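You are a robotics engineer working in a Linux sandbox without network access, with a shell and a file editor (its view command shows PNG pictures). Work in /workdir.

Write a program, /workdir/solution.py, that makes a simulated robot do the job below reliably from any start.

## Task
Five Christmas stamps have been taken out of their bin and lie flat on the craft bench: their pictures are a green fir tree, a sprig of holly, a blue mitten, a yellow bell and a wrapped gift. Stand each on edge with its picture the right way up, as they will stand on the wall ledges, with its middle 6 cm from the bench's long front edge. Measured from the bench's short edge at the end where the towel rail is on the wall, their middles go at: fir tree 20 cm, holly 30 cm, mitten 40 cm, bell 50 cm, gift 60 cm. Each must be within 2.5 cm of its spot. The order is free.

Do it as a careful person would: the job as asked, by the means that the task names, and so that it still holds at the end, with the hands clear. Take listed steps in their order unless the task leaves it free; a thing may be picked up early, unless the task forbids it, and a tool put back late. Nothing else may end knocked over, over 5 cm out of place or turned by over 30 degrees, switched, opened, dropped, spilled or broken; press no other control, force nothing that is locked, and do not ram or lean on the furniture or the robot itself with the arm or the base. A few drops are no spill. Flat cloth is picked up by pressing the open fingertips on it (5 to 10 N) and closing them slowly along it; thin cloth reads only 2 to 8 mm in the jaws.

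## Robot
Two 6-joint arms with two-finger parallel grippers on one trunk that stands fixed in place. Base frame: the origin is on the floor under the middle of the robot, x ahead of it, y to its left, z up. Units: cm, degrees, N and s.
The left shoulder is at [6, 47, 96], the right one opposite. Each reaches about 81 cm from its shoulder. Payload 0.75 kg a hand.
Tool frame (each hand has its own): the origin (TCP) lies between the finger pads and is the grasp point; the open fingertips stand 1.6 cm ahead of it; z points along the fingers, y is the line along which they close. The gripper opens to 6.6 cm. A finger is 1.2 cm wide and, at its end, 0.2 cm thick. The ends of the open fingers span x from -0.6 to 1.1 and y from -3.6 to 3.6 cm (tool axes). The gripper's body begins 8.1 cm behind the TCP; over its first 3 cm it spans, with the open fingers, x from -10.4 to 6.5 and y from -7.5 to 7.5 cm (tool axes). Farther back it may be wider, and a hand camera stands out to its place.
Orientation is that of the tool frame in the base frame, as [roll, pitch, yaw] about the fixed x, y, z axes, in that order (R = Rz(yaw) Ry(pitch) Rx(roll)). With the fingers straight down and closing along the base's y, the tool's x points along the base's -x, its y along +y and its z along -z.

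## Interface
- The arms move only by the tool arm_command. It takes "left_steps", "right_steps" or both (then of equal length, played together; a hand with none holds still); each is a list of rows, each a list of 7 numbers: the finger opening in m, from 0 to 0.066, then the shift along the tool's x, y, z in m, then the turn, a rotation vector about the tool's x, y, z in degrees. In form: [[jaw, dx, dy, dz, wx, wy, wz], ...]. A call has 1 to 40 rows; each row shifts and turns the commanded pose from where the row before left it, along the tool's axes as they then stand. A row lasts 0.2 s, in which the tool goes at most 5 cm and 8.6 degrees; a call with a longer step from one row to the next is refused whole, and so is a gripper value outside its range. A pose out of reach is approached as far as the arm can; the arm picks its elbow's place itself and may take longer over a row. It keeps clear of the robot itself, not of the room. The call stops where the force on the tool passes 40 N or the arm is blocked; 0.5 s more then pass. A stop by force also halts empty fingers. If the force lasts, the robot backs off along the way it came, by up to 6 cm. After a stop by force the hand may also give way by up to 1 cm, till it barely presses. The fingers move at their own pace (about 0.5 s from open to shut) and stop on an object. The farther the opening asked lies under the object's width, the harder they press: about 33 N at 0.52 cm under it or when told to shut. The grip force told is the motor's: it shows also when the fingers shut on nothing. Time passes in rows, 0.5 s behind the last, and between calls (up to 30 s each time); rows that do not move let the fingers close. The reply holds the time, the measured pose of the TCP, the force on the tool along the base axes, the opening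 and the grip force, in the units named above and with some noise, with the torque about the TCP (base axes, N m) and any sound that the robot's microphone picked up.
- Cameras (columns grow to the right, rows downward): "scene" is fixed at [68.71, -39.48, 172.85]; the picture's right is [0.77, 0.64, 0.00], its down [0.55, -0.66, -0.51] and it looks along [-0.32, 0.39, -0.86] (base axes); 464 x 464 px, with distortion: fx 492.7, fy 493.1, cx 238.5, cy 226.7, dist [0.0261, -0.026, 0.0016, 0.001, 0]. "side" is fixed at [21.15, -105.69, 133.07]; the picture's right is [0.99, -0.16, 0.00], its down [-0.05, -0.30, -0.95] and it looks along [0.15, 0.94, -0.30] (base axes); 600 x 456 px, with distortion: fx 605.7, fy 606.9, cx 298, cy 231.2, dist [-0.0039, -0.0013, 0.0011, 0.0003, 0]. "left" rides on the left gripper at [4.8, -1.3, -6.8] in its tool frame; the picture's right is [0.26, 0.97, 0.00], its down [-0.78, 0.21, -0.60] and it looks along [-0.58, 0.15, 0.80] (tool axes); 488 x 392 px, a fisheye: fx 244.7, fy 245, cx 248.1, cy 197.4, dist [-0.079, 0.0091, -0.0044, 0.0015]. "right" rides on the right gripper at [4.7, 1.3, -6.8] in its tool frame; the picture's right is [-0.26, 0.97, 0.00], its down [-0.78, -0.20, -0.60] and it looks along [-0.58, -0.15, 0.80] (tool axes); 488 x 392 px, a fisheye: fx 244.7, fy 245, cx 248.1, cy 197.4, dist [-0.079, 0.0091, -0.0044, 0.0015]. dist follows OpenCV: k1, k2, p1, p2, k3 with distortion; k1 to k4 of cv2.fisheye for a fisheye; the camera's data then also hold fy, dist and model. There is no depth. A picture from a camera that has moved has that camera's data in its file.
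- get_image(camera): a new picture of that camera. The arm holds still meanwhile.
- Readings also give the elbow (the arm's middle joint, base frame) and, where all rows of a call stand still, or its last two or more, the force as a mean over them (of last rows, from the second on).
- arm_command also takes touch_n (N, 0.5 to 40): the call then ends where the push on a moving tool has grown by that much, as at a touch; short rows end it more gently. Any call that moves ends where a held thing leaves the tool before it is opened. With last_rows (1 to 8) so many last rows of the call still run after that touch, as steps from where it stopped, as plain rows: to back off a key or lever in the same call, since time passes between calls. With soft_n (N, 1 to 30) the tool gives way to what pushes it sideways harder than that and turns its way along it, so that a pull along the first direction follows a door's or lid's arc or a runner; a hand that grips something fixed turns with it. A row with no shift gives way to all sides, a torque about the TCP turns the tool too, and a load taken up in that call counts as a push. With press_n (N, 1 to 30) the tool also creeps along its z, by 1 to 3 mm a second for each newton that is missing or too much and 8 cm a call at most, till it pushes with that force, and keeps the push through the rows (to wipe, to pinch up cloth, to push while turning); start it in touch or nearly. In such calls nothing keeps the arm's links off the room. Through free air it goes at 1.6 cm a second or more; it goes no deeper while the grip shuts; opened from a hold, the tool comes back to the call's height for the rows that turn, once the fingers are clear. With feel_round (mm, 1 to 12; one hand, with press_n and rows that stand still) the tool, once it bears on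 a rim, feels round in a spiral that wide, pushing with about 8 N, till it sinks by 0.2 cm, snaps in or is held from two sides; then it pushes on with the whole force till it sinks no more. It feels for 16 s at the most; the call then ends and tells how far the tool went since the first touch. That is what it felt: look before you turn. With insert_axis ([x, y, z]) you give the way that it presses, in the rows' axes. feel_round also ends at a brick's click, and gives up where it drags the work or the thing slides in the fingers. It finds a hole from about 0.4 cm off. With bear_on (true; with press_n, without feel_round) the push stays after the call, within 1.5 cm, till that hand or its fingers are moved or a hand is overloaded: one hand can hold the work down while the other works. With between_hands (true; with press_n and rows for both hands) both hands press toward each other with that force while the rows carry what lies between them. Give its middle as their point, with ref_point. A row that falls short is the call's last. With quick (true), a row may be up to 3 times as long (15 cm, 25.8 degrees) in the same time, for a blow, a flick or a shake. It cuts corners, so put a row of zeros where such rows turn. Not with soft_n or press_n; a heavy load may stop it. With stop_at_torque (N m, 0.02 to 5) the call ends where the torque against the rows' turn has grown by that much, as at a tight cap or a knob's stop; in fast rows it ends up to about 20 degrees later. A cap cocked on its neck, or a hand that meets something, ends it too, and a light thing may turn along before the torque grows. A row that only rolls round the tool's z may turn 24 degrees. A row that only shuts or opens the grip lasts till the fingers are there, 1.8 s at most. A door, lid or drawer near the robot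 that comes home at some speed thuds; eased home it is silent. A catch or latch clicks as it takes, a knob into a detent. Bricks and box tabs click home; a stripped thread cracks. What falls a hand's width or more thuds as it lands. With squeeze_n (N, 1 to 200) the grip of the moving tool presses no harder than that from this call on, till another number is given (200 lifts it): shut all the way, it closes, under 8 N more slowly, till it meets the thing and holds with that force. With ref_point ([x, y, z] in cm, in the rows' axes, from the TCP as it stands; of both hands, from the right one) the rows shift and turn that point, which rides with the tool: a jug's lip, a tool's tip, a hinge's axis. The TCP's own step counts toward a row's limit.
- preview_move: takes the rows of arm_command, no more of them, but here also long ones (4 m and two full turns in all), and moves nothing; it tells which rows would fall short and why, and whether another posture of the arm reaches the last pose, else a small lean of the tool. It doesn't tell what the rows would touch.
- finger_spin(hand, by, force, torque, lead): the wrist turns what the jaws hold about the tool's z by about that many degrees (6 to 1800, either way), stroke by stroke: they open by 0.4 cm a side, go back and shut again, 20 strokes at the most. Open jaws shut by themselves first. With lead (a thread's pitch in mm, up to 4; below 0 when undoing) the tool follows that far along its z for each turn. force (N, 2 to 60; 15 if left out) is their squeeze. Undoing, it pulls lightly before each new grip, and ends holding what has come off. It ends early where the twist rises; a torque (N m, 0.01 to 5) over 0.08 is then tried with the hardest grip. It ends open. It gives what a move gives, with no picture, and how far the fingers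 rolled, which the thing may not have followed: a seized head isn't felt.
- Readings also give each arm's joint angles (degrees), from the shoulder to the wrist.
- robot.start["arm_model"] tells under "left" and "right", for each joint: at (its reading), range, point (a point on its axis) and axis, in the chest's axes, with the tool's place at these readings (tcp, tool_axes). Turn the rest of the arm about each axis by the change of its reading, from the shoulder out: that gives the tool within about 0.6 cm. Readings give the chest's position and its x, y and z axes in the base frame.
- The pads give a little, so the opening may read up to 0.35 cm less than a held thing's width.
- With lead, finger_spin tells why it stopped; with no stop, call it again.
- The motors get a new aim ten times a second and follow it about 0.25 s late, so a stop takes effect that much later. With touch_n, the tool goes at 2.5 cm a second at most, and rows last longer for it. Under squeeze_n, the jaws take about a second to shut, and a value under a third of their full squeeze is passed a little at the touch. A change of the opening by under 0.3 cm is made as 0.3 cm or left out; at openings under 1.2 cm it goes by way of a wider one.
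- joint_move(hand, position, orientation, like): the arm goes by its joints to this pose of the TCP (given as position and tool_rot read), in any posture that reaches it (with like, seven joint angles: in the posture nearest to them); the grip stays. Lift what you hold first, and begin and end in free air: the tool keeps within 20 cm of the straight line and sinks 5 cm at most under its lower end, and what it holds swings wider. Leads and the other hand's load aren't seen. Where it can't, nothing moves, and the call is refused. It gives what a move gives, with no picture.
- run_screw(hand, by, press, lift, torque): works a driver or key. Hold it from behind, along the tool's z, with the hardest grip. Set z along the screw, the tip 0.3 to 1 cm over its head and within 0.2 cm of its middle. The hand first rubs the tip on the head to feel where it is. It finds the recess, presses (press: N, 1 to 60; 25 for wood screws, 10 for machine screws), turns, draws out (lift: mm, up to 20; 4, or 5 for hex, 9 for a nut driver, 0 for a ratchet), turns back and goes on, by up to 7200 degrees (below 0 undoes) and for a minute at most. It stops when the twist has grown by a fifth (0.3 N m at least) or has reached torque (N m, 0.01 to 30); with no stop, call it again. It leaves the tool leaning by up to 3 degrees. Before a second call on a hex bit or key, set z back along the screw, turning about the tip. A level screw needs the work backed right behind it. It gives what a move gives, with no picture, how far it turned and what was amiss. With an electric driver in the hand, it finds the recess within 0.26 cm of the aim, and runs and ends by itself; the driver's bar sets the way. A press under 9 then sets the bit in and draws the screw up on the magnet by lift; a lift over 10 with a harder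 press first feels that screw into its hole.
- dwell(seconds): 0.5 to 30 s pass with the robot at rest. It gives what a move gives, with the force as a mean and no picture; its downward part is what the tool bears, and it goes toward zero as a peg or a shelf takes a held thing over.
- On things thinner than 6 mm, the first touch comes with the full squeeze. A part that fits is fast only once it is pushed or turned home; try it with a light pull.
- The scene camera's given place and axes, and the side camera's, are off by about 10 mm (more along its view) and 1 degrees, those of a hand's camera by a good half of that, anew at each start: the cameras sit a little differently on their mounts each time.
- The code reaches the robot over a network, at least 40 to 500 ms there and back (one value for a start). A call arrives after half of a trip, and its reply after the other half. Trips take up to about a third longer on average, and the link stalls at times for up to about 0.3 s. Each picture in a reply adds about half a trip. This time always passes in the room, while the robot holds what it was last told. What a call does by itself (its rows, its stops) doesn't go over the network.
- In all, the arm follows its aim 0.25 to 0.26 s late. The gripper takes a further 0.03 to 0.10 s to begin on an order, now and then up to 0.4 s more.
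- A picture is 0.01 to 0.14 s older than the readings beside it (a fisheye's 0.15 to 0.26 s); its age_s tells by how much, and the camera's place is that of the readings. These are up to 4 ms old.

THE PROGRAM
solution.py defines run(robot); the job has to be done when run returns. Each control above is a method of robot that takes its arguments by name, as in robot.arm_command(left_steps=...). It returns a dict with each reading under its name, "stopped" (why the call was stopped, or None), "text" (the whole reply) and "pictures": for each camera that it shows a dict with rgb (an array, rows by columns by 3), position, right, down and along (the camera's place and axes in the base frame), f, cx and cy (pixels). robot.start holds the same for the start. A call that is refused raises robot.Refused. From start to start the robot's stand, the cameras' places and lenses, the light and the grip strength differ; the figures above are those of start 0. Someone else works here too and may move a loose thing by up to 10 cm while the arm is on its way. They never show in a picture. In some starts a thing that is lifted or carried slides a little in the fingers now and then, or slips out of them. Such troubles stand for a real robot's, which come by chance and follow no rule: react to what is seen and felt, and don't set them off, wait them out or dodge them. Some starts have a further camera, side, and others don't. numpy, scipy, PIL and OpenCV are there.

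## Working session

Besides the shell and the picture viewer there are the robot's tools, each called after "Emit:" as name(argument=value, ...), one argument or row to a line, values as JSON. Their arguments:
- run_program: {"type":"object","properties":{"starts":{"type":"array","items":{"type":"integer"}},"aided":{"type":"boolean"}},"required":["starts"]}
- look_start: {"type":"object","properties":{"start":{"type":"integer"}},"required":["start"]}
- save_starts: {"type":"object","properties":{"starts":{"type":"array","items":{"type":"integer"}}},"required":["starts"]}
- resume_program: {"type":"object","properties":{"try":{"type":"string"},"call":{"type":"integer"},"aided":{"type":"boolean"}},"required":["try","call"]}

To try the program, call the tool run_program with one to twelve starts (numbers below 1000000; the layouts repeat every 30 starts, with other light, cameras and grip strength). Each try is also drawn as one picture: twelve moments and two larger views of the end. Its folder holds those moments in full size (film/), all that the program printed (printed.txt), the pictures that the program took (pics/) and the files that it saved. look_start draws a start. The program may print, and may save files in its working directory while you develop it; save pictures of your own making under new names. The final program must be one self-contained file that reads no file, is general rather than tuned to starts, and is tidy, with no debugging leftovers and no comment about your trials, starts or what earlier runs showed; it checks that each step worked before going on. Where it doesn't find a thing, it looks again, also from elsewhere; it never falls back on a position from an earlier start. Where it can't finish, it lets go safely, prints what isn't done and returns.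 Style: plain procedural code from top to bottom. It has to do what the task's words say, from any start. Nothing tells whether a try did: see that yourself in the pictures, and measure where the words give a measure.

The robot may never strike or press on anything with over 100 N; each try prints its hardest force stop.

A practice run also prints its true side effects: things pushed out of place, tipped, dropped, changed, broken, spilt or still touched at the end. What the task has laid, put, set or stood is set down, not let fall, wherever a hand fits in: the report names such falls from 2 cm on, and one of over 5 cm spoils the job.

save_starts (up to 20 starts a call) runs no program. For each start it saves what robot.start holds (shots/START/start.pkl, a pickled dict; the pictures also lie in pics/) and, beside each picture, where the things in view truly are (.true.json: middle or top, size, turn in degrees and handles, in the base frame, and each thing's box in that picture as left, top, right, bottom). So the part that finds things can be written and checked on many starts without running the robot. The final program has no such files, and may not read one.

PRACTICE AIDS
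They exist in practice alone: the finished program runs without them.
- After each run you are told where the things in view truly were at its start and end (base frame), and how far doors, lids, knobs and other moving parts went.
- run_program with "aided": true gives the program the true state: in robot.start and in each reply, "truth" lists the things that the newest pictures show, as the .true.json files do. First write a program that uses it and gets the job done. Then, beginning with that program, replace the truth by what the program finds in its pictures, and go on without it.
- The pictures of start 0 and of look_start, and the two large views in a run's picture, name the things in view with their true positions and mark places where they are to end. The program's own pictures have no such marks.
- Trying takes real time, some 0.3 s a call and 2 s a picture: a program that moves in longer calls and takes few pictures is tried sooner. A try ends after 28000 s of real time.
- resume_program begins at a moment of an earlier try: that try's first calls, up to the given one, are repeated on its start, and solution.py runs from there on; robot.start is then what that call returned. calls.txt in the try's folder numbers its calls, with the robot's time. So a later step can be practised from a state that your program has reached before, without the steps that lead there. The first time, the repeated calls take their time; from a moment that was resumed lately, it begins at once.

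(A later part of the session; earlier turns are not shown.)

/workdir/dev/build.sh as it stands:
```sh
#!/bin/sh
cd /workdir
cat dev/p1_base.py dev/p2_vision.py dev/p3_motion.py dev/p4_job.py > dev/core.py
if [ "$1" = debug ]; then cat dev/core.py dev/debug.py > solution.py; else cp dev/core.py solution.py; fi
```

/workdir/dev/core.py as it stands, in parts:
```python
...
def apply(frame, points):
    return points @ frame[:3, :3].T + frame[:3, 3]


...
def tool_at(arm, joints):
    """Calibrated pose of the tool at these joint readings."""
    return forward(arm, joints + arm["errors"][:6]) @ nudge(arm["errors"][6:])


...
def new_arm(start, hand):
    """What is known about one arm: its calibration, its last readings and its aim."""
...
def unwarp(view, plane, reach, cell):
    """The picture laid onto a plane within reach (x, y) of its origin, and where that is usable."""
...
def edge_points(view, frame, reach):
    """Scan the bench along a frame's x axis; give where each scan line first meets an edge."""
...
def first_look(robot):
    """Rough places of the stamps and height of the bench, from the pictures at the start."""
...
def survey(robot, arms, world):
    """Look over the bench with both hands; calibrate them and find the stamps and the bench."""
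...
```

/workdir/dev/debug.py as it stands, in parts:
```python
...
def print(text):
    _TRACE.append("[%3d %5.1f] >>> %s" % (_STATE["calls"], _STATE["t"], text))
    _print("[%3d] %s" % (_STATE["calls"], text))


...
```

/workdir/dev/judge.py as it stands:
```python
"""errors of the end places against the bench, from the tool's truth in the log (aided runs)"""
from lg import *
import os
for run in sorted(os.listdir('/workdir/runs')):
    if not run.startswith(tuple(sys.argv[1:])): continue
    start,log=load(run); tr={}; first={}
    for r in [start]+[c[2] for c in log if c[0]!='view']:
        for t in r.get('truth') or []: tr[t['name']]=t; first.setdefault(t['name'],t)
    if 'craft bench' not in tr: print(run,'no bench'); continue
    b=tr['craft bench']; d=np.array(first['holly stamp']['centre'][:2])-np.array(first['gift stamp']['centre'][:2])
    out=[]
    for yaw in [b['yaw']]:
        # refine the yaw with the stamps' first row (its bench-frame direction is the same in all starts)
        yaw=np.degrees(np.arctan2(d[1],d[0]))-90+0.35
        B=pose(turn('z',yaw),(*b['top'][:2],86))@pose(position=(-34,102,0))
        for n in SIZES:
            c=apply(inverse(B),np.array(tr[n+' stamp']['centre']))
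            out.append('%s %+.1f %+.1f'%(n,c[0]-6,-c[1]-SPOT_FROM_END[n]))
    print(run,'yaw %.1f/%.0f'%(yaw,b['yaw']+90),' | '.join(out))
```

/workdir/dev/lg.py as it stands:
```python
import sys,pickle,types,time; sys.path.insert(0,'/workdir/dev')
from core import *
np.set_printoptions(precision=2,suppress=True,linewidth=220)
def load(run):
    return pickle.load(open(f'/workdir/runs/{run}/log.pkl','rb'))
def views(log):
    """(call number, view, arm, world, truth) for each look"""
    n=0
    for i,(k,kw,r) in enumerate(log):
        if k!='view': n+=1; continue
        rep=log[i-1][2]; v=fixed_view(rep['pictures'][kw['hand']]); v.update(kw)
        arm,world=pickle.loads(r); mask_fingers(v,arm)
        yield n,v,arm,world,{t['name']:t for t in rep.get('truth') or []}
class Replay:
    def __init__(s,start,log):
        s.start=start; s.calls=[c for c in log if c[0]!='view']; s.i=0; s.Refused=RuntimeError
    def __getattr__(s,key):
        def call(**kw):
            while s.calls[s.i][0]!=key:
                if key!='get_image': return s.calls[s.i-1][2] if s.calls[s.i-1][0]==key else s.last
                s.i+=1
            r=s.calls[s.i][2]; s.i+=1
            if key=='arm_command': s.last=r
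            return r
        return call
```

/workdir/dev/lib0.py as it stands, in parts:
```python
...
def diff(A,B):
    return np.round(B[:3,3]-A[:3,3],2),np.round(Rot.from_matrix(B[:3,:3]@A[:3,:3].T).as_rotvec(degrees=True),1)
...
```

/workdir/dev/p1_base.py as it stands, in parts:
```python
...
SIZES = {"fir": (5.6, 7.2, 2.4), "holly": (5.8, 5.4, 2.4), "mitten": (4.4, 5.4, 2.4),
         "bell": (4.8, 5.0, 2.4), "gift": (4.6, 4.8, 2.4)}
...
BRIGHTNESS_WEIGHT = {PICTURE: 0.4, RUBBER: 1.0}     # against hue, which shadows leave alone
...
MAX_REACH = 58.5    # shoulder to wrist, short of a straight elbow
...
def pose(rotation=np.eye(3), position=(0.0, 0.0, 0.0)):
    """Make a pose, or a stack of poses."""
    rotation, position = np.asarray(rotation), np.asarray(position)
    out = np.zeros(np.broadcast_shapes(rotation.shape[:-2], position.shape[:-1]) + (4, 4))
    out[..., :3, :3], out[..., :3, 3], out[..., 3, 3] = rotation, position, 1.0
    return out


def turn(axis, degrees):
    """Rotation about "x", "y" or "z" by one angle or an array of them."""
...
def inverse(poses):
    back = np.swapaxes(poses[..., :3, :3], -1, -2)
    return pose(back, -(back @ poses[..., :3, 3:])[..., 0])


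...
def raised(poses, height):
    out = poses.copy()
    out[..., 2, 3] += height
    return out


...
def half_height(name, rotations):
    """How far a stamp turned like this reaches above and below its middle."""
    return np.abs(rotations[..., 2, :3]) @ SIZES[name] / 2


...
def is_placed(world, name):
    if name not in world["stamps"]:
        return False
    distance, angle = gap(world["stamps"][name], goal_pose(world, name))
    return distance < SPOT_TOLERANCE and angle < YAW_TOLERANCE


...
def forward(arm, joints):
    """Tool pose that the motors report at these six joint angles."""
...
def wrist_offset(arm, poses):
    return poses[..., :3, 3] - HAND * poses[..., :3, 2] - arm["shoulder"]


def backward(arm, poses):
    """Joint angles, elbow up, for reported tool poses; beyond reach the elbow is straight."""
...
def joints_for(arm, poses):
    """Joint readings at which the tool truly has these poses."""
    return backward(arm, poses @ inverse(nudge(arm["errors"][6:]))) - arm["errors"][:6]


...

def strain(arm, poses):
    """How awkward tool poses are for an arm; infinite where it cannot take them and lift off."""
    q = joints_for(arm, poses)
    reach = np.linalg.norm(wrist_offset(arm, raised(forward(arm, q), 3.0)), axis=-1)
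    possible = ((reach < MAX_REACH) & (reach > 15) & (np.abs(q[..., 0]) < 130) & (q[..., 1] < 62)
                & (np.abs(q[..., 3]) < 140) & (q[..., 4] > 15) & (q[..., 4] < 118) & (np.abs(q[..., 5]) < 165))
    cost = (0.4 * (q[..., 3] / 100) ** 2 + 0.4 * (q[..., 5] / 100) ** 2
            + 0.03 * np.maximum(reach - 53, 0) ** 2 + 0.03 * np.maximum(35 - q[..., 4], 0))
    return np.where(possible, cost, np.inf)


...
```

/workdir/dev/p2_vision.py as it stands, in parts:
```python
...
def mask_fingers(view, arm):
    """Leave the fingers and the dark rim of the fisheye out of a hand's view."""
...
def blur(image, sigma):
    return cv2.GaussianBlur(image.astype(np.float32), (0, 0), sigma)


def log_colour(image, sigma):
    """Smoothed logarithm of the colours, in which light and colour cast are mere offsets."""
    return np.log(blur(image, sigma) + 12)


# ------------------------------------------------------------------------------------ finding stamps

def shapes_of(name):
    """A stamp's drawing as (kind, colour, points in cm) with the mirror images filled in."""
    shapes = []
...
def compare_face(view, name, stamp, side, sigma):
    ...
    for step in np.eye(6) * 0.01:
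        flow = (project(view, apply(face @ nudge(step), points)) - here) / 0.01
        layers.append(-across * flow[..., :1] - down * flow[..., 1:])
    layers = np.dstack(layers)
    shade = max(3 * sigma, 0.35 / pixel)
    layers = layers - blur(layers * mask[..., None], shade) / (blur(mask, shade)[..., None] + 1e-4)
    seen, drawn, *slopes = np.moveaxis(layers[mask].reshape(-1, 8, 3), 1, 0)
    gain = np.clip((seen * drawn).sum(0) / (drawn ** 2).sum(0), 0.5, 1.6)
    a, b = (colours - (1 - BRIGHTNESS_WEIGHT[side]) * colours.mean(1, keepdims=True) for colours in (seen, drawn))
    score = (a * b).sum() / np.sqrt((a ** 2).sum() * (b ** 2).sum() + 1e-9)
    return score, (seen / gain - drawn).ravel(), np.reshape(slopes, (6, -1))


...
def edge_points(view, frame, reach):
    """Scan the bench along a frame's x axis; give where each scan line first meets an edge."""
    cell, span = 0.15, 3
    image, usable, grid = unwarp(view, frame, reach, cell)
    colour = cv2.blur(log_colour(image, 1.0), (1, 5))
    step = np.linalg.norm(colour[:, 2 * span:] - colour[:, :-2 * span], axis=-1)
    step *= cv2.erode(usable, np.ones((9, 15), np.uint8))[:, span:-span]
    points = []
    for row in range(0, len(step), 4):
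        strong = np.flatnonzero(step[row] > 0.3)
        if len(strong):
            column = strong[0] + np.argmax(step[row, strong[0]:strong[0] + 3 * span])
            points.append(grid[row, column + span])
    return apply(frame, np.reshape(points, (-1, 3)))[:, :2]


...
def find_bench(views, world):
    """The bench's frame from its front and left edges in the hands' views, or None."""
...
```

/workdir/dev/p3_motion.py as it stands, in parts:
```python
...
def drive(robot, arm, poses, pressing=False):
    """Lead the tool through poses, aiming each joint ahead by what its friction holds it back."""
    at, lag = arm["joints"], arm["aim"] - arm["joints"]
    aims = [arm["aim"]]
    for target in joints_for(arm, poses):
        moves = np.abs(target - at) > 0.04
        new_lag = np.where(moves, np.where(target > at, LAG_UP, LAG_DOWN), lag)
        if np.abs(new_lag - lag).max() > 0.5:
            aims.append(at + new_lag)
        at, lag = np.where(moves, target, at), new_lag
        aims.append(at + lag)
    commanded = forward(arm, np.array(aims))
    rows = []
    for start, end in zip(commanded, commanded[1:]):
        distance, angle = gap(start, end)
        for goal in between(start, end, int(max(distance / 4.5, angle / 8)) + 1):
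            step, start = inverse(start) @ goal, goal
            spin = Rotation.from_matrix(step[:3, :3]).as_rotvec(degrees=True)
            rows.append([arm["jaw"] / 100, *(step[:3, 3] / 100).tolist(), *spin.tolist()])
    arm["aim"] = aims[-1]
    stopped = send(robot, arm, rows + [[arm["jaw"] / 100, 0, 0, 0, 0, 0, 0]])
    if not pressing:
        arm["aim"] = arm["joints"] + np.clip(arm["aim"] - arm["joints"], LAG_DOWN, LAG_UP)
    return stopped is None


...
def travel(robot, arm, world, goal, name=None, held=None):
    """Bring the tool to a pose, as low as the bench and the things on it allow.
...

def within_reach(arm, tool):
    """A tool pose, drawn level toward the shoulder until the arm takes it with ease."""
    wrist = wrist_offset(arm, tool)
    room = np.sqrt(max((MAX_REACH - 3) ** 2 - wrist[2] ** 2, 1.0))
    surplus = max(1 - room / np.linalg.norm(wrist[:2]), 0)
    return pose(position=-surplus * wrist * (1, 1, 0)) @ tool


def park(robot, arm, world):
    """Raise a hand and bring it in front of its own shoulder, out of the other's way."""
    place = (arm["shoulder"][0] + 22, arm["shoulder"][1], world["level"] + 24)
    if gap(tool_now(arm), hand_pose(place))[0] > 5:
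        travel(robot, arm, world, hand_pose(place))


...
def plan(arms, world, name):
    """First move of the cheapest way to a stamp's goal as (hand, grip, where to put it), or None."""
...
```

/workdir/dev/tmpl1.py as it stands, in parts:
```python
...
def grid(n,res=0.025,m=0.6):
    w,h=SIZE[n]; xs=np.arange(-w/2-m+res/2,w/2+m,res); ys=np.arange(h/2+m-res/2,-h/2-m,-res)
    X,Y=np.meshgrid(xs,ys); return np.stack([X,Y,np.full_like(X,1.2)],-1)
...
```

```bash
cd /workdir/dev; sed -i "s/position=(-34,102,0)/position=(-37.5,99.05,0)/" judge.py; python judge.py 012 | cut -c1-150; head -8 ../runs/012_start21/trace.txt | cut -c1-330; cat > t_corner.py <<'E'
from lg import *
import os
for run in sorted(os.listdir('/workdir/runs')):
    if not run.startswith(tuple(sys.argv[1:])): continue
    start,log=load(run); tr={}; first={}
    for r in [start]+[c[2] for c in log if c[0]!='view']:
        for t in r.get('truth') or []: tr[t['name']]=t; first.setdefault(t['name'],t)
    b=tr['craft bench']; d=np.array(first['holly stamp']['centre'][:2])-np.array(first['gift stamp']['centre'][:2])
    yaw=np.degrees(np.arctan2(d[1],d[0]))-90+0.35
    B=pose(turn('z',yaw),(*b['top'][:2],86))@pose(position=(-37.5,99.05,0))
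    w=[pickle.loads(c[2])[1] for c in log if c[0]=='view']; w=[x for x in w if x][0]
    D=inverse(B)@w['bench']
    print(run,D[:3,3],'%.2f'%np.degrees(np.arctan2(D[1,0],D[0,0])),'stamp y err',np.array([(w['stamps'][n][:3,3]-first[n+' stamp']['centre'])@B[:3,1] for n in ('holly','fir','bell','mitten','gift')]))
E
python t_corner.py 011 012
```

```text
012_start15 yaw 5.8/6 fir +0.1 -5.7 | holly +0.1 -5.7 | mitten -0.1 -5.9 | bell -0.2 -6.1 | gift -0.1 -6.1
012_start17 yaw -4.3/-4 fir -0.2 -5.6 | holly +0.1 -5.6 | mitten -0.2 -5.7 | bell +0.0 -5.9 | gift -0.2 -6.0
012_start18 yaw -7.0/-7 fir -0.1 -5.3 | holly +0.1 -5.6 | mitten -0.3 -5.9 | bell -0.2 -5.9 | gift -0.4 -5.9
012_start19 yaw 3.7/4 fir -0.2 -5.5 | holly +0.1 -5.6 | mitten +0.1 -5.8 | bell +0.1 -5.8 | gift -0.0 -6.1
012_start20 yaw -5.0/-5 fir +0.0 -5.6 | holly +0.1 -5.6 | mitten -0.0 -6.2 | bell -0.1 -6.4 | gift +0.0 -6.2
012_start21 yaw 6.5/6 fir -0.0 -6.7 | holly -0.1 -6.6 | mitten -0.1 -6.9 | bell +0.0 -7.1 | gift -0.4 -7.3
012_start22 yaw -2.9/-3 fir -0.0 -5.8 | holly -0.1 -5.7 | mitten -0.0 -6.1 | bell -0.0 -6.2 | gift +0.1 -6.3
012_start23 yaw 2.7/3 fir +0.0 -5.5 | holly -0.0 -5.8 | mitten -0.2 -5.9 | bell -0.1 -5.9 | gift -0.0 -5.9
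[  0   0.0] first_look 85.0 {'fir': array([40.01,  8.99]), 'holly': array([38.73, 20.45]), 'mitten': array([ 42.95, -13.6 ]), 'bell': array([41.35, -2.36]), 'gift': array([ 44.01, -24.84])} (8.9s)
[ 27  94.6] survey True bench [21.31 40.86 86.08] yaw 5.88
   {'fir': array([44.23,  9.14]), 'holly': array([43.22, 20.09]), 'mitten': array([ 46.7 , -12.73]), 'bell': array([45.46, -1.77]), 'gift': array([ 47.49, -23.71])}
   [('right', array([-0.34, -0.13, -0.06, -0.61,  0.67, -1.12,  0.04,  0.06,  0.06,  0.18, -0.8 , -1.12]), array([ 0.06,  0.01, -0.43])), ('left', array([ 0.15, -0.2 ,  0.11, -1.76, -1.67,  0.01,  0.06,  0.16, -0.07,  0.19, -0.76,  0.01]), array([-0.55,  0.29, -0.67]))] (9.0s)
[ 27  94.6] plan bell right from [ 19.65 -44.88   1.2 ] up[-0. -0.  1.] lean -30.0 yaw 3.0 to [  7.5 -58.    1.2] up[0. 0. 1.] lean -30.0 yaw -0.0 close[-1.  0.  0.] (0.4s)
[ 32 118.9] slide off [-0.17  0.05 -0.12] F [2.5 3.8 5.5] (0.0s)
[ 34 122.2] slide off [-0.06  0.02 -0.79] F [ 0.3 -0.3 -8.1] (0.0s)
[ 36 125.0] look_for bell [49.91  0.64 87.28] up[0. 0. 1.] (3.7s)
011_start10 [-0.48  5.85 -0.01] 0.56 stamp y err [0.24 0.22 0.21 0.21 0.18]
011_start11 [-0.13  6.06 -0.24] 0.47 stamp y err [0.31 0.34 0.35 0.33 0.25]
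011_start12 [0.96 6.04 0.1 ] 0.11 stamp y err [0.29 0.35 0.34 0.16 0.3 ]
011_start13 [-0.03  5.54 -0.16] 0.05 stamp y err [-0.29 -0.36 -0.36 -0.39 -0.28]
011_start14 [-0.04  5.75  0.4 ] -0.24 stamp y err [-0.09 -0.08 -0.1  -0.14 -0.11]
011_start15 [ 0.44  6.22 -0.15] -0.46 stamp y err [-0.11 -0.04 -0.1  -0.12 -0.18]
011_start16 [0.43 5.61 0.12] -0.40 stamp y err [-0.27 -0.28 -0.26 -0.41 -0.37]
011_start7 [ 0.99  5.87 -0.01] -0.33 stamp y err [-0.06 -0.12 -0.12 -0.11 -0.12]
011_start8 [-0.34  5.79  0.07] 0.80 stamp y err [0.55 0.43 0.41 0.26 0.3 ]
011_start9 [0.18 5.57 0.33] 0.30 stamp y err [-0.11 -0.13 -0.24 -0.27 -0.24]
012_start15 [ 0.48  5.97 -0.18] -0.50 stamp y err [-0.12 -0.05 -0.12 -0.16 -0.22]
012_start17 [ 0.17  5.7  -0.05] -0.09 stamp y err [-0.09 -0.09 -0.06 -0.09 -0.13]
012_start18 [-0.82  5.83 -0.2 ] 0.15 stamp y err [ 0.18  0.12  0.09 -0.13 -0.03]
012_start19 [-0.28  5.78  0.16] 0.70 stamp y err [0.28 0.29 0.2  0.16 0.12]
012_start20 [0.36 5.91 0.15] 0.14 stamp y err [ 0.05 -0.04 -0.04 -0.13 -0.15]
012_start21 [0.62 6.66 0.08] -0.61 stamp y err [-0.35 -0.38 -0.41 -0.34 -0.41]
012_start22 [-0.03  5.7   0.05] -0.19 stamp y err [-0.37 -0.45 -0.47 -0.5  -0.56]
012_start23 [0.27 6.12 0.26] 0.06 stamp y err [0.21 0.23 0.2  0.24 0.25]
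```

```bash
cd /workdir/dev; sed -i "s/position=(-37.5,99.05,0)/position=(-37.5,104.9,0)/" judge.py t_corner.py; cat > t_edge.py <<'E'
from lg import *
import core
run=sys.argv[1]
start,log=load(run)
rob=Replay(start,log)
core.travel=lambda *a,**k: True
keep={}
fb=core.find_bench
def spy(views,world):
    keep['v'],keep['w']=views,world; return fb(views,world)
core.find_bench=spy
arms={h:new_arm(start,h) for h in('right','left')}
world=first_look(rob); core.survey(rob,arms,world)
B=world['bench']; print(B[:3,3])
tiles=[]
for v in keep['v']:
    leftward=B@pose(turn('z',90),(9,3,0))
    pts=edge_points(v,leftward,(20,7.5))
    loc=apply(inverse(B),np.c_[pts,0*pts[:,0]])
    near=np.abs(loc[:,1])<2
    print(v['hand'],apply(inverse(B),v['pose'][:3,3]),len(pts),near.sum(),np.percentile(loc[near,1],[10,50,90]) if near.sum() else '')
    im,us,g=unwarp(v,B@pose(turn('z',90),(9,0,0)),(12,12),0.08); im=im.copy(); im[us==0]//=3; im[:,im.shape[1]//2]=(255,0,0)
    if near.sum(): tiles.append(im)
cv2.imwrite('../view/edge.png',np.hstack(tiles)[...,::-1])
pickle.dump((keep,arms),open('edge.pkl','wb'))
E
python t_edge.py 012_start21
```

```text
[21.31 40.86 86.08]
right [ -5.6  -64.15  28.13] 0 0 
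right [ -5.5  -69.99  27.02] 0 0 
right [ -4.   -58.66  21.65] 0 0 
right [ -4.67 -42.88  19.82] 0 0 
left [ -1.42 -23.09  29.7 ] 21 21 [0. 0. 0.]
left [  0.36 -17.04  27.96] 4 2 [-1.05 -1.05 -1.05]
left [ -0.93 -28.31  22.48] 0 0 
left [ -4.81 -43.17  20.11] 18 18 [-1.05 -0.9  -0.9 ]
```

View /workdir/view/edge.png

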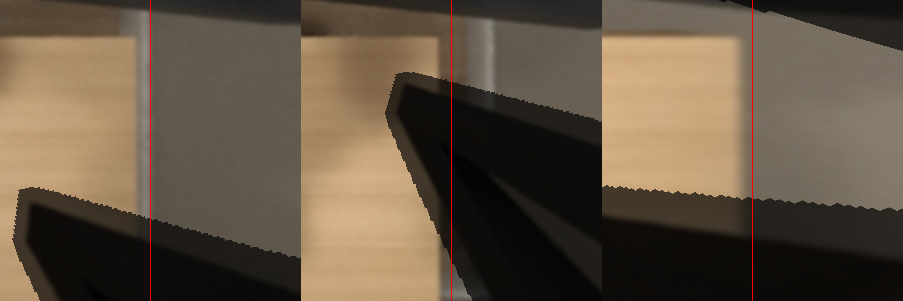

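```bash
cd /workdir/dev; cat > mksurv.py <<'E'
from lg import *
import os
out={}
for run in sorted(os.listdir('/workdir/runs')):
    if not run.startswith(('005','006','011','012')): continue
    start,log=load(run); tr={}; first={}
    for r in [start]+[c[2] for c in log if c[0]!='view']:
        for t in r.get('truth') or []: tr[t['name']]=t; first.setdefault(t['name'],t)
    arms={}; vs=[]; W=None
    for n,v,arm,world,truth in views(log):
        if world is None: vs.append(v)
        else:
            W=W or world; arms.setdefault(v['hand'],arm)
            if len(arms)==2: break
    for v in vs:
        a=dict(arms[v['hand']],width=6.6); v['pose']=tool_at(a,v['joints'])@a['mount']; mask_fingers(v,a); del v['rays']
    out[run]=(vs,W,first,tr.get('craft bench'))
pickle.dump(out,open('surv.pkl','wb'))
E
python mksurv.py; cat > t_edge2.py <<'E'
from lg import *
import core
S=pickle.load(open('surv.pkl','rb'))
fe=core.fit_edge; rec=[]
def spy(p,h):
    r=fe(p,h); rec.append((len(p),r[2])); return r
core.fit_edge=spy
errs=[]
for run,(vs,W,first,b) in S.items():
    if b is None: continue
    d=np.array(first['holly stamp']['centre'][:2])-np.array(first['gift stamp']['centre'][:2])
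    yaw=np.degrees(np.arctan2(d[1],d[0]))-90+0.35
    T=pose(turn('z',yaw),(*b['top'][:2],86))@pose(position=(-37.5,104.9,0))
    rec.clear(); B=core.find_bench([v for v in vs if v['pose'][2,2]<-0.5],W)
    if B is None: print(run,None,rec); continue
    # stamps' places in the found frame against their true places in the true frame
    e=np.array([apply(inverse(B),W['stamps'][n][:3,3])-apply(inverse(T),np.array(first[n+' stamp']['centre'])) for n in ('holly','gift')])[:,:2]
    errs.append(e.ravel()); print(run,e.ravel(),rec)
print(np.mean(errs,0),np.std(errs,0),np.abs(errs).max(0))
E
python t_edge2.py
python - <<'E'
s=open('p2_vision.py').read()
a='''            column = strong[0] + np.argmax(step[row, strong[0]:strong[0] + 3 * span])
'''
b='''            column = strong[0] + np.argmax(np.diff(step[row, strong[0]:], append=0) < 0)
'''
assert a in s; open('p2_vision.py','w').write(s.replace(a,b))
E
cd ..; sh dev/build.sh debug; cd dev; python t_edge2.py
```

```text
005_start2 [  0.23   0.07  16.16 -12.7 ] [(483, np.int64(456)), (48, np.int64(48))]
006_start0 [-0.03  0.12 -0.1   0.08] [(455, np.int64(409)), (40, np.int64(40))]
006_start1 [ 0.08  0.1   0.19 -0.09] [(454, np.int64(427)), (45, np.int64(42))]
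006_start3 [ 0.25  0.05 -0.04 -0.12] [(442, np.int64(410)), (42, np.int64(42))]
006_start4 [ 0.1   0.12  0.11 -0.07] [(444, np.int64(425)), (50, np.int64(25))]
006_start5 [-0.09  0.01 -0.02 -0.33] [(446, np.int64(422)), (46, np.int64(46))]
006_start6 [ 0.18  0.01  0.37 -0.16] [(566, np.int64(540)), (37, np.int64(37))]
011_start10 [ 0.06  0.05 -0.02 -0.01] [(458, np.int64(431)), (28, np.int64(28))]
011_start11 [ 0.09 -0.05  0.17 -0.11] [(480, np.int64(462)), (42, np.int64(42))]
011_start12 [-0.06  0.07 -0.05  0.08] [(416, np.int64(406)), (38, np.int64(37))]
011_start13 [ 0.13  0.01 -0.08  0.02] [(455, np.int64(431)), (28, np.int64(28))]
011_start14 [0.09 0.09 0.04 0.07] [(461, np.int64(413)), (63, np.int64(48))]
011_start15 [-0.09 -0.33  0.22 -0.41] [(531, np.int64(487)), (59, np.int64(55))]
011_start16 [ 0.01  0.11 -0.01 -0.  ] [(535, np.int64(505)), (42, np.int64(40))]
011_start7 [-0.19  0.03 -0.12 -0.03] [(445, np.int64(405)), (54, np.int64(45))]
011_start8 [ 0.01  0.34 -0.17  0.09] [(489, np.int64(459)), (40, np.int64(40))]
011_start9 [ 0.    0.07 -0.08 -0.06] [(358, np.int64(330)), (60, np.int64(33))]
012_start15 [-0.12 -0.07  0.23 -0.17] [(532, np.int64(487)), (59, np.int64(31))]
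012_start17 [-0.03  0.1  -0.06  0.06] [(483, np.int64(443)), (39, np.int64(39))]
012_start18 [ 0.12  0.15  0.05 -0.05] [(500, np.int64(436)), (41, np.int64(41))]
012_start19 [ 0.02  0.11  0.06 -0.05] [(504, np.int64(449)), (55, np.int64(45))]
012_start20 [ 0.06 -0.07 -0.13 -0.26] [(352, np.int64(316)), (31, np.int64(31))]
012_start21 [ 0.   -0.95  0.03 -1.02] [(591, np.int64(554)), (43, np.int64(21))]
012_start22 [ 0.2  -0.15 -0.08 -0.34] [(354, np.int64(306)), (28, np.int64(24))]
012_start23 [ 0.06 -0.08 -0.08 -0.04] [(525, np.int64(486)), (51, np.int64(48))]
[ 0.04 -0.    0.66 -0.63] [0.11 0.23 3.16 2.48] [ 0.25  0.95 16.16 12.7 ]
005_start2 [  0.22   0.07  16.16 -12.7 ] [(483, np.int64(455)), (48, np.int64(48))]
006_start0 [-0.06  0.12 -0.11  0.08] [(455, np.int64(414)), (41, np.int64(40))]
006_start1 [ 0.08  0.1   0.19 -0.09] [(454, np.int64(426)), (45, np.int64(42))]
006_start3 [ 0.22  0.05 -0.02 -0.12] [(442, np.int64(416)), (42, np.int64(42))]
006_start4 [ 0.1   0.17  0.11 -0.02] [(444, np.int64(425)), (50, np.int64(33))]
006_start5 [-0.09  0.01 -0.02 -0.33] [(446, np.int64(417)), (46, np.int64(46))]
006_start6 [ 0.18  0.01  0.37 -0.16] [(566, np.int64(540)), (37, np.int64(37))]
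011_start10 [ 0.06  0.05 -0.02 -0.01] [(458, np.int64(429)), (28, np.int64(28))]
011_start11 [ 0.09 -0.05  0.17 -0.11] [(480, np.int64(462)), (42, np.int64(42))]
011_start12 [-0.06  0.07 -0.05  0.08] [(416, np.int64(406)), (38, np.int64(37))]
011_start13 [ 0.13  0.01 -0.08  0.02] [(455, np.int64(432)), (28, np.int64(28))]
011_start14 [0.09 0.09 0.04 0.07] [(461, np.int64(410)), (63, np.int64(48))]
011_start15 [-0.09 -0.33  0.22 -0.41] [(531, np.int64(488)), (59, np.int64(55))]
011_start16 [ 0.01  0.11 -0.02 -0.  ] [(535, np.int64(505)), (42, np.int64(40))]
011_start7 [-0.19  0.04 -0.12 -0.03] [(445, np.int64(402)), (54, np.int64(46))]
011_start8 [ 0.01  0.34 -0.17  0.09] [(489, np.int64(460)), (40, np.int64(40))]
011_start9 [ 0.    0.1  -0.08 -0.03] [(358, np.int64(330)), (60, np.int64(41))]
012_start15 [-0.13 -0.07  0.22 -0.17] [(532, np.int64(488)), (59, np.int64(31))]
012_start17 [-0.06  0.12 -0.05  0.07] [(483, np.int64(449)), (39, np.int64(39))]
012_start18 [ 0.11  0.16  0.05 -0.05] [(500, np.int64(451)), (41, np.int64(41))]
012_start19 [ 0.03  0.1   0.06 -0.06] [(504, np.int64(443)), (55, np.int64(45))]
012_start20 [ 0.08 -0.07 -0.17 -0.27] [(352, np.int64(326)), (31, np.int64(31))]
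012_start21 [ 0.    0.01  0.03 -0.05] [(591, np.int64(551)), (43, np.int64(22))]
012_start22 [ 0.2  -0.15 -0.08 -0.34] [(354, np.int64(316)), (28, np.int64(24))]
012_start23 [ 0.06 -0.08 -0.08 -0.04] [(525, np.int64(487)), (51, np.int64(48))]
[ 0.04  0.04  0.66 -0.58] [0.11 0.12 3.17 2.48] [ 0.22  0.34 16.16 12.7 ]
```

```bash
cd /workdir/dev; cat > t_edge3.py <<'E'
from lg import *
import core
S=pickle.load(open('surv.pkl','rb'))
rowsim=[]
for run in sys.argv[1:]:
    vs,W,first,b=S[run]
    vs=[v for v in vs if v['pose'][2,2]<-0.5]
    B=core.find_bench(vs,W); tiles=[]
    for v in vs:
        if v['hand']!='left': continue
        pts=edge_points(v,B@pose(turn('z',90),(9,3,0)),(20,7.5))
        loc=apply(inverse(B),np.c_[pts,0*pts[:,0]])
        print(run,apply(inverse(B),v['pose'][:3,3]),np.round(loc[:,1],1))
        F=B@pose(turn('z',90),(9,0,0))
        im,us,g=unwarp(v,F,(16,12),0.1); im=im.copy(); im[us==0]//=3
        for p in apply(inverse(F),np.c_[pts,0*pts[:,0]]):
            cv2.circle(im,(int(round(p[0]/0.1+160)),int(round(120-p[1]/0.1))),1,(255,0,0),-1)
        tiles.append(im)
    rowsim.append(np.hstack(tiles[:4]))
cv2.imwrite('../view/edge.png',np.vstack(rowsim)[...,::-1])
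E
python t_edge3.py 012_start21 012_start15 011_start9 006_start4
```

```text
012_start21 [ -1.42 -22.13  29.7 ] [ 1.1  0.9  0.9  0.9  1.1  1.1  1.1  1.   1.1  1.1  1.1  1.1  1.   1.1  1.1  1.  -0.3 -0.3  1.1  1.1  1. ]
012_start21 [  0.36 -16.08  27.96] [-0.1 -0.1  2.2  3.5]
012_start21 [ -0.93 -27.35  22.48] []
012_start21 [ -4.81 -42.2   20.11] [0.  0.  0.  0.  0.  0.  0.  0.  0.  0.  0.  0.  0.  0.  0.  0.  0.  0.2]
012_start15 [  0.36 -22.6   30.17] [0.8 0.8 0.8 0.8 0.8 0.8 0.8 0.8 0.8 0.8 0.8 0.8 0.8 0.8 0.8 0.8 0.6 0.8 0.6 0.8 0.8 0.6 0.6 0.5 0.9 0.9]
012_start15 [  1.85 -16.79  28.32] [-0.1 -0.1 -0.1 -0.1 -0.1 -0.1  0.   1.8  3.9]
012_start15 [  0.43 -27.68  22.96] []
012_start15 [ -3.52 -42.29  20.18] [ 0.1  0.1  0.1  0.2  0.1  0.2  0.   0.   0.   0.   0.   0.   0.   0.   0.   0.   0.   0.   0.   0.  -0.2  0.  -0.2 -0.1]
011_start9 [  1.85 -22.48  30.03] [-0.2 -0.2 -0.2 -0.2 -0.1  0.9  0.9  0.9  0.9  0.9  0.9  0.9  0.9  0.9  0.9  0.9  1.1  1.   1.   0.9 -0.  -0.2 -0.2  1.1]
011_start9 [  4.37 -18.45  29.23] [ 0.  -0.  -0.  -0.  -0.   0.  -0.   0.1  0.1  0.1  1.2  2.6]
011_start9 [  3.69 -26.41  22.28] []
011_start9 [ -4.05 -32.76  19.67] [ 0.  -0.  -0.  -0.  -0.   0.  -0.   0.  -0.   0.  -0.   0.   0.  -0.   0.  -0.   0.  -0.   0.   0.1  0.2  0.1  0.1  0.4]
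006_start4 [  3.25 -20.64  28.33] [-0.1 -0.1 -0.1 -0.1 -0.1  1.2  1.2  1.2  1.2  1.2  1.2  1.2  1.2  1.4  1.4  1.2  1.2 -0.1 -0.2  1.2  1.2  1.2  1.4 -0.1]
006_start4 [  3.57 -15.35  26.64] [ 0.1  0.1  0.1  0.2  4.5 -0.3  0.1  0.1  0.1  0.2  0.1  0.3]
006_start4 [  2.76 -26.42  21.88] []
006_start4 [ -0.21 -41.58  19.78] [ 0.   0.   0.   0.  -0.1  0.   0.   0.   0.   0.   0.   0.   0.   0.   0. ]
```

View /workdir/view/edge.png

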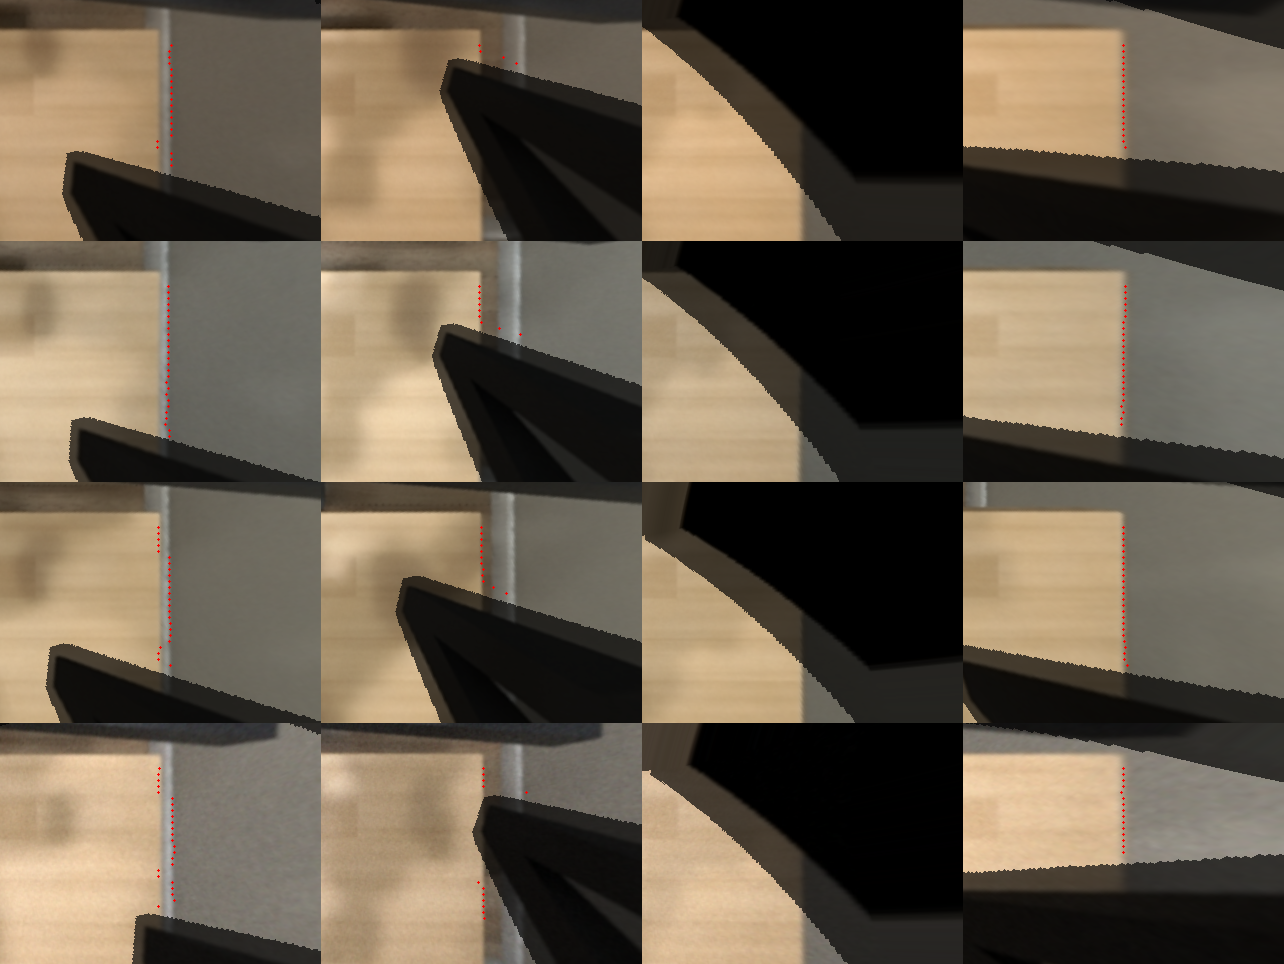

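```bash
cd /workdir/dev; python - <<'E'
s=open('p2_vision.py').read()
a='''            column = strong[0] + np.argmax(np.diff(step[row, strong[0]:], append=0) < 0)
            points.append(grid[row, column + span])
'''
b='''            points.append(grid[row, strong[0] + 2 * span])
'''
assert a in s; open('p2_vision.py','w').write(s.replace(a,b))
E
cd ..; sh dev/build.sh debug; cd dev; sed -i "s/    if b is None: continue/    if b is None or run.startswith('005'): continue/" t_edge2.py; python t_edge2.py | sed 's/np.int64//g'
```

```text
006_start0 [-0.03  0.02 -0.11 -0.02] [(455, (432)), (40, (40))]
006_start1 [ 0.05  0.02  0.2  -0.17] [(454, (428)), (44, (42))]
006_start3 [ 0.2  -0.02 -0.02 -0.19] [(442, (423)), (42, (42))]
006_start4 [ 0.07  0.01  0.05 -0.18] [(444, (426)), (51, (34))]
006_start5 [-0.06 -0.04 -0.03 -0.38] [(446, (416)), (47, (46))]
006_start6 [ 0.19 -0.06  0.35 -0.24] [(566, (541)), (37, (37))]
011_start10 [ 0.05 -0.05  0.01 -0.12] [(458, (436)), (28, (28))]
011_start11 [ 0.09 -0.18  0.14 -0.23] [(480, (462)), (42, (42))]
011_start12 [-0.07  0.   -0.05  0.01] [(416, (412)), (38, (37))]
011_start13 [ 0.08 -0.06 -0.05 -0.05] [(455, (435)), (27, (27))]
011_start14 [ 0.1  -0.04 -0.03 -0.06] [(461, (411)), (63, (48))]
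011_start15 [-0.12 -0.32  0.13 -0.4 ] [(531, (495)), (59, (53))]
011_start16 [-0.   -0.01 -0.13 -0.12] [(535, (505)), (42, (40))]
011_start7 [-0.15 -0.06 -0.21 -0.13] [(445, (404)), (55, (47))]
011_start8 [ 0.    0.23 -0.14 -0.01] [(489, (459)), (40, (39))]
011_start9 [ 0.   -0.   -0.05 -0.13] [(358, (334)), (60, (42))]
012_start15 [-0.15 -0.16  0.14 -0.26] [(532, (494)), (59, (34))]
012_start17 [-0.1   0.06 -0.07  0.01] [(483, (460)), (39, (39))]
012_start18 [ 0.1   0.06  0.03 -0.15] [(500, (467)), (41, (41))]
012_start19 [ 0.04  0.07 -0.04 -0.09] [(504, (447)), (57, (46))]
012_start20 [ 0.03 -0.17 -0.15 -0.36] [(352, (342)), (30, (30))]
012_start21 [-0.01 -0.05 -0.09 -0.11] [(591, (553)), (43, (22))]
012_start22 [ 0.19 -0.17 -0.07 -0.36] [(354, (332)), (27, (23))]
012_start23 [-0.04 -0.09 -0.14 -0.05] [(525, (492)), (51, (49))]
[ 0.02 -0.04 -0.01 -0.16] [0.1  0.11 0.13 0.12] [0.2  0.32 0.35 0.4 ]
```

```bash
cd /workdir/dev; python t_edge3.py 012_start21 012_start15| cut -c1-200; cat > t_edge4.py <<'E'
from lg import *
import core
S=pickle.load(open('surv.pkl','rb'))
for run in ('012_start21','012_start15'):
    vs,W,first,b=S[run]
    vs=[v for v in vs if v['pose'][2,2]<-0.5]
    B=core.find_bench(vs,W); v=[v for v in vs if v['hand']=='left'][0]
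    im,us,g=unwarp(v,B@pose(turn('z',90),(5,0,0)),(2,1),0.15)
    print(np.round(g[0,:,0],1)); print(im.mean(0).T.astype(int))
E
python t_edge4.py
```

```text
012_start21 [ -1.43 -22.13  29.7 ] [1.1 1.1 1.1 1.1 1.1 1.1 1.1 1.  1.1 1.  1.  1.  1.2 1.  1.2 1.2 0.  0.  1.2 1.2 1.2]
012_start21 [  0.37 -16.08  27.96] [0.  0.  2.7 3.6]
012_start21 [ -0.96 -27.35  22.48] []
012_start21 [ -4.87 -42.19  20.11] [0. 0. 0. 0. 0. 0. 0. 0. 0. 0. 0. 0. 0. 0. 0. 0. 0. 0.]
012_start15 [  0.33 -22.66  30.17] [0.8 0.8 0.8 0.8 0.8 0.8 0.6 0.6 0.6 0.8 0.8 0.8 0.8 0.6 0.6 0.6 0.5 0.6 0.5 0.6 0.6 0.5 0.3 0.3 1.2 1.2]
012_start15 [  1.83 -16.85  28.32] [-0.1 -0.1 -0.1 -0.1 -0.1 -0.1  0.5  2.3  4.1]
012_start15 [  0.39 -27.75  22.96] []
012_start15 [ -3.57 -42.35  20.18] [ 0.1  0.   0.   0.   0.   0.   0.   0.   0.   0.   0.   0.   0.   0.  -0.1 -0.1 -0.1 -0.1 -0.1 -0.1 -0.1 -0.1 -0.3 -0.3]
[-2.  -1.8 -1.6 -1.5 -1.3 -1.2 -1.  -0.9 -0.8 -0.6 -0.4 -0.3 -0.2  0.   0.2  0.3  0.4  0.6  0.8  0.9  1.   1.2  1.3  1.5  1.6  1.8  2. ]
[[171 171 170 169 169 169 169 169 169 168 164 156 144 134 132 135 138 137 130 116 103  95  93  94  95  96  97]
 [141 141 141 140 140 139 140 140 140 140 138 133 125 120 122 128 132 132 124 110  96  87  86  86  87  88  89]
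 [104 104 103 103 103 102 102 103 103 103 104 103 101 101 108 117 123 124 116 101  86  77  75  75  75  75  76]]
[-2.  -1.8 -1.6 -1.5 -1.3 -1.2 -1.  -0.9 -0.8 -0.6 -0.4 -0.3 -0.2  0.   0.2  0.3  0.4  0.6  0.8  0.9  1.   1.2  1.3  1.5  1.6  1.8  2. ]
[[182 183 182 182 181 181 180 181 181 180 177 171 163 157 156 154 147 130 112 103 102 104 105 105 106 106 107]
 [161 161 161 160 159 159 159 159 160 160 159 156 153 153 156 157 150 132 114 104 102 102 103 104 105 105 105]
 [127 127 127 126 125 125 124 125 125 127 129 131 135 142 150 153 147 128 108  97  94  94  95  96  96  97  97]]
```

```bash
cd /workdir/dev; python - <<'E'
def sub(f,a,b):
    s=open(f).read(); assert s.count(a)==1,(f,a,s.count(a)); open(f,'w').write(s.replace(a,b))
sub('p2_vision.py','''    return np.log(blur(image, sigma) + 12)
''','''    return np.log(blur(image, sigma) + 12)


def favour_hue(colours, weight):
    """Log colours in which brightness counts only with this weight."""
    return colours - (1 - weight) * colours.mean(-1, keepdims=True)
''')
sub('p2_vision.py','''    a, b = (colours - (1 - BRIGHTNESS_WEIGHT[side]) * colours.mean(1, keepdims=True) for colours in (seen, drawn))
''','''    a, b = (favour_hue(colours, BRIGHTNESS_WEIGHT[side]) for colours in (seen, drawn))
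''')
sub('p2_vision.py','''cv2.blur(log_colour(image, 1.0), (1, 5))''','''cv2.blur(favour_hue(log_colour(image, 1.0), 0.5), (1, 5))''')
sub('p2_vision.py','''step[row] > 0.3)''','''step[row] > 0.16)''')
E
cd ..; sh dev/build.sh debug; cd dev;  python t_edge2.py | sed 's/np.int64//g';  python t_edge3.py 012_start21 012_start15 011_start9 006_start4 >/dev/null
```

```text
006_start0 [-0.03  0.03 -0.1  -0.01] [(454, (433)), (40, (40))]
006_start1 [ 0.06  0.01  0.21 -0.18] [(451, (431)), (44, (42))]
006_start3 [ 0.21 -0.   -0.01 -0.18] [(442, (426)), (42, (42))]
006_start4 [ 0.08 -0.02  0.06 -0.21] [(443, (428)), (51, (50))]
006_start5 [-0.06 -0.04 -0.03 -0.38] [(446, (421)), (46, (46))]
006_start6 [ 0.2  -0.02  0.37 -0.2 ] [(567, (542)), (40, (40))]
011_start10 [ 0.07 -0.05  0.01 -0.12] [(455, (435)), (28, (28))]
011_start11 [ 0.09 -0.17  0.14 -0.23] [(480, (463)), (42, (42))]
011_start12 [-0.06  0.02 -0.03  0.03] [(416, (413)), (38, (37))]
011_start13 [ 0.09 -0.07 -0.05 -0.06] [(454, (438)), (28, (28))]
011_start14 [ 0.11 -0.04 -0.02 -0.06] [(461, (416)), (60, (50))]
011_start15 [-0.11 -0.16  0.13 -0.24] [(531, (499)), (59, (55))]
011_start16 [ 0.01  0.01 -0.12 -0.09] [(535, (507)), (42, (40))]
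011_start7 [-0.15 -0.06 -0.2  -0.12] [(445, (404)), (55, (47))]
011_start8 [ 0.01  0.24 -0.13 -0.01] [(487, (463)), (40, (39))]
011_start9 [ 0.02 -0.   -0.04 -0.13] [(357, (335)), (60, (56))]
012_start15 [-0.15 -0.13  0.15 -0.23] [(530, (499)), (59, (54))]
012_start17 [-0.09  0.04 -0.07  0.  ] [(483, (461)), (39, (39))]
012_start18 [ 0.11  0.06  0.03 -0.15] [(498, (468)), (41, (41))]
012_start19 [ 0.04  0.07 -0.03 -0.09] [(502, (453)), (56, (46))]
012_start20 [ 0.04 -0.17 -0.14 -0.36] [(350, (341)), (30, (30))]
012_start21 [ 0.   -0.05 -0.09 -0.11] [(591, (557)), (43, (40))]
012_start22 [ 0.2  -0.02 -0.06 -0.21] [(353, (333)), (27, (26))]
012_start23 [-0.03 -0.03 -0.13  0.01] [(522, (493)), (51, (49))]
[ 0.03 -0.02 -0.01 -0.14] [0.1  0.09 0.13 0.11] [0.21 0.24 0.37 0.38]
```

```bash
cd /workdir/dev; python - <<'E'
def sub(f,a,b):
    s=open(f).read(); assert s.count(a)==1,(f,a,s.count(a)); open(f,'w').write(s.replace(a,b))
s=open('p3_motion.py').read()
i=s.index('def within_reach'); j=s.index('def park')
s=s[:i]+s[j:]
open('p3_motion.py','w').write(s)
sub('p1_base.py','''def strain(arm, poses):''','''def within_reach(arm, tools, reach=MAX_REACH - 3):
    """Tool poses, drawn level toward the shoulder until the wrist is no farther from it than reach."""
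    wrist = wrist_offset(arm, tools)
    room = np.sqrt(np.maximum(reach ** 2 - wrist[..., 2:] ** 2, 1.0))
    surplus = np.maximum(1 - room / np.linalg.norm(wrist[..., :2], axis=-1, keepdims=True), 0)
    return pose(position=-surplus * wrist * (1, 1, 0)) @ tools


def strain(arm, poses):''')
sub('p3_motion.py','''    """Lead the tool through poses, aiming each joint ahead by what its friction holds it back."""
    at, lag = arm["joints"], arm["aim"] - arm["joints"]
    aims = [arm["aim"]]
    for target in joints_for(arm, poses):
''','''    """Lead the tool through poses, aiming each joint ahead by what its friction holds it back.

    The elbow is kept bent: in a straight arm the friction reads as a great force on the tool.
    """
    at, lag = arm["joints"], arm["aim"] - arm["joints"]
    aims = [arm["aim"]]
    for target in backward(arm, within_reach(arm, forward(arm, joints_for(arm, poses)), MAX_REACH)):
''')
E
cd ..; sh dev/build.sh debug; ls shots/0; cd dev; cat > sim.py <<'E'
"""offline run of the planner on ideal moves"""
import sys,pickle,json,glob,os; sys.path.insert(0,'/workdir/dev')
import core; from core import *
np.set_printoptions(precision=1,suppress=True,linewidth=220)
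def setup(k):
    start=pickle.load(open(f'/workdir/shots/{k}/start.pkl','rb'))
    tr={}
    for f in glob.glob(f'/workdir/shots/{k}/pics/*.true.json'):
        d=json.load(open(f)); 
        for t in (d if isinstance(d,list) else d.get('things',[])): tr[t['name']]=t
    c={n:np.array(tr[n+' stamp']['centre']) for n in SIZES}
    d=c['holly'][:2]-c['gift'][:2]; yaw=np.degrees(np.arctan2(d[1],d[0]))-90+0.35
    R=turn('z',yaw); B=pose(R,c['fir']-R@(19.6,-32.8,1.2))
    world={'level':86.,'bench':B,'failed grips':{n:[] for n in SIZES},'stamps':{n:pose(R@turn('z',-90),c[n]) for n in SIZES}}
    return {h:new_arm(start,h) for h in('right','left')},world
rec=[]
def drive(robot,arm,poses,pressing=False):
    rec.append(poses); arm['joints']=joints_for(arm,poses[-1]); return True
core.drive=drive
def simulate(arms,world,pick_next,disturb=None,verbose=False):
    name=None; hs=[]; seq=[]
    for it in range(30):
        name,move=pick_next(arms,world,name)
        if move is None: break
        if disturb and disturb(world,name,it): seq.append('~'); continue
        hand,grip,target=move; arm=arms[hand]
        arm['joints']=joints_for(arm,raised(world['stamps'][name]@grip,1.0)); arm['width']=float(np.abs(grip[:3,1])@SIZES[name])
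        rec.clear(); core.travel(None,arm,world,raised(target,1.3)@grip,name,inverse(grip))
        st=np.vstack(rec)@inverse(grip)
        h=(st[:,2,3]-half_height(name,st)-86); hs.append((h.max(),(h>5).sum(),len(h)))
        world['stamps'][name]=target; arm['width']=6.6
        seq.append(name[0]+hand[0].upper()+'%.0f'%h.max())
    return all(is_placed(world,n) for n in SIZES),np.array(hs),seq
E
cat > t_order.py <<'E'
from sim import *
def by(order):
    def f(arms,world,current):
        for name in sorted((n for n in world['stamps'] if not is_placed(world,n)),key=lambda n:(n!=current,order.index(n))):
            m=core.plan(arms,world,name)
            if m is not None: return name,m
        return None,None
    return f
P={'far':core.next_move,'mid':by(['mitten','holly','bell','fir','gift'])}[sys.argv[1]]
tot=[]
for k in range(30):
    arms,world=setup(k)
    ok,hs,seq=simulate(arms,world,P); tot.append((ok,len(hs),hs[:,1].sum(),hs[:,2].sum()))
    print(sys.argv[1],k,ok,' '.join(seq),flush=True)
print(np.mean(tot,0))
E
python t_order.py far > o1.txt & python t_order.py mid > o2.txt; wait; paste o1.txt o2.txt | column -t -s$'\t'
```

```text
pics
start.pklbash: column: command not found
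```

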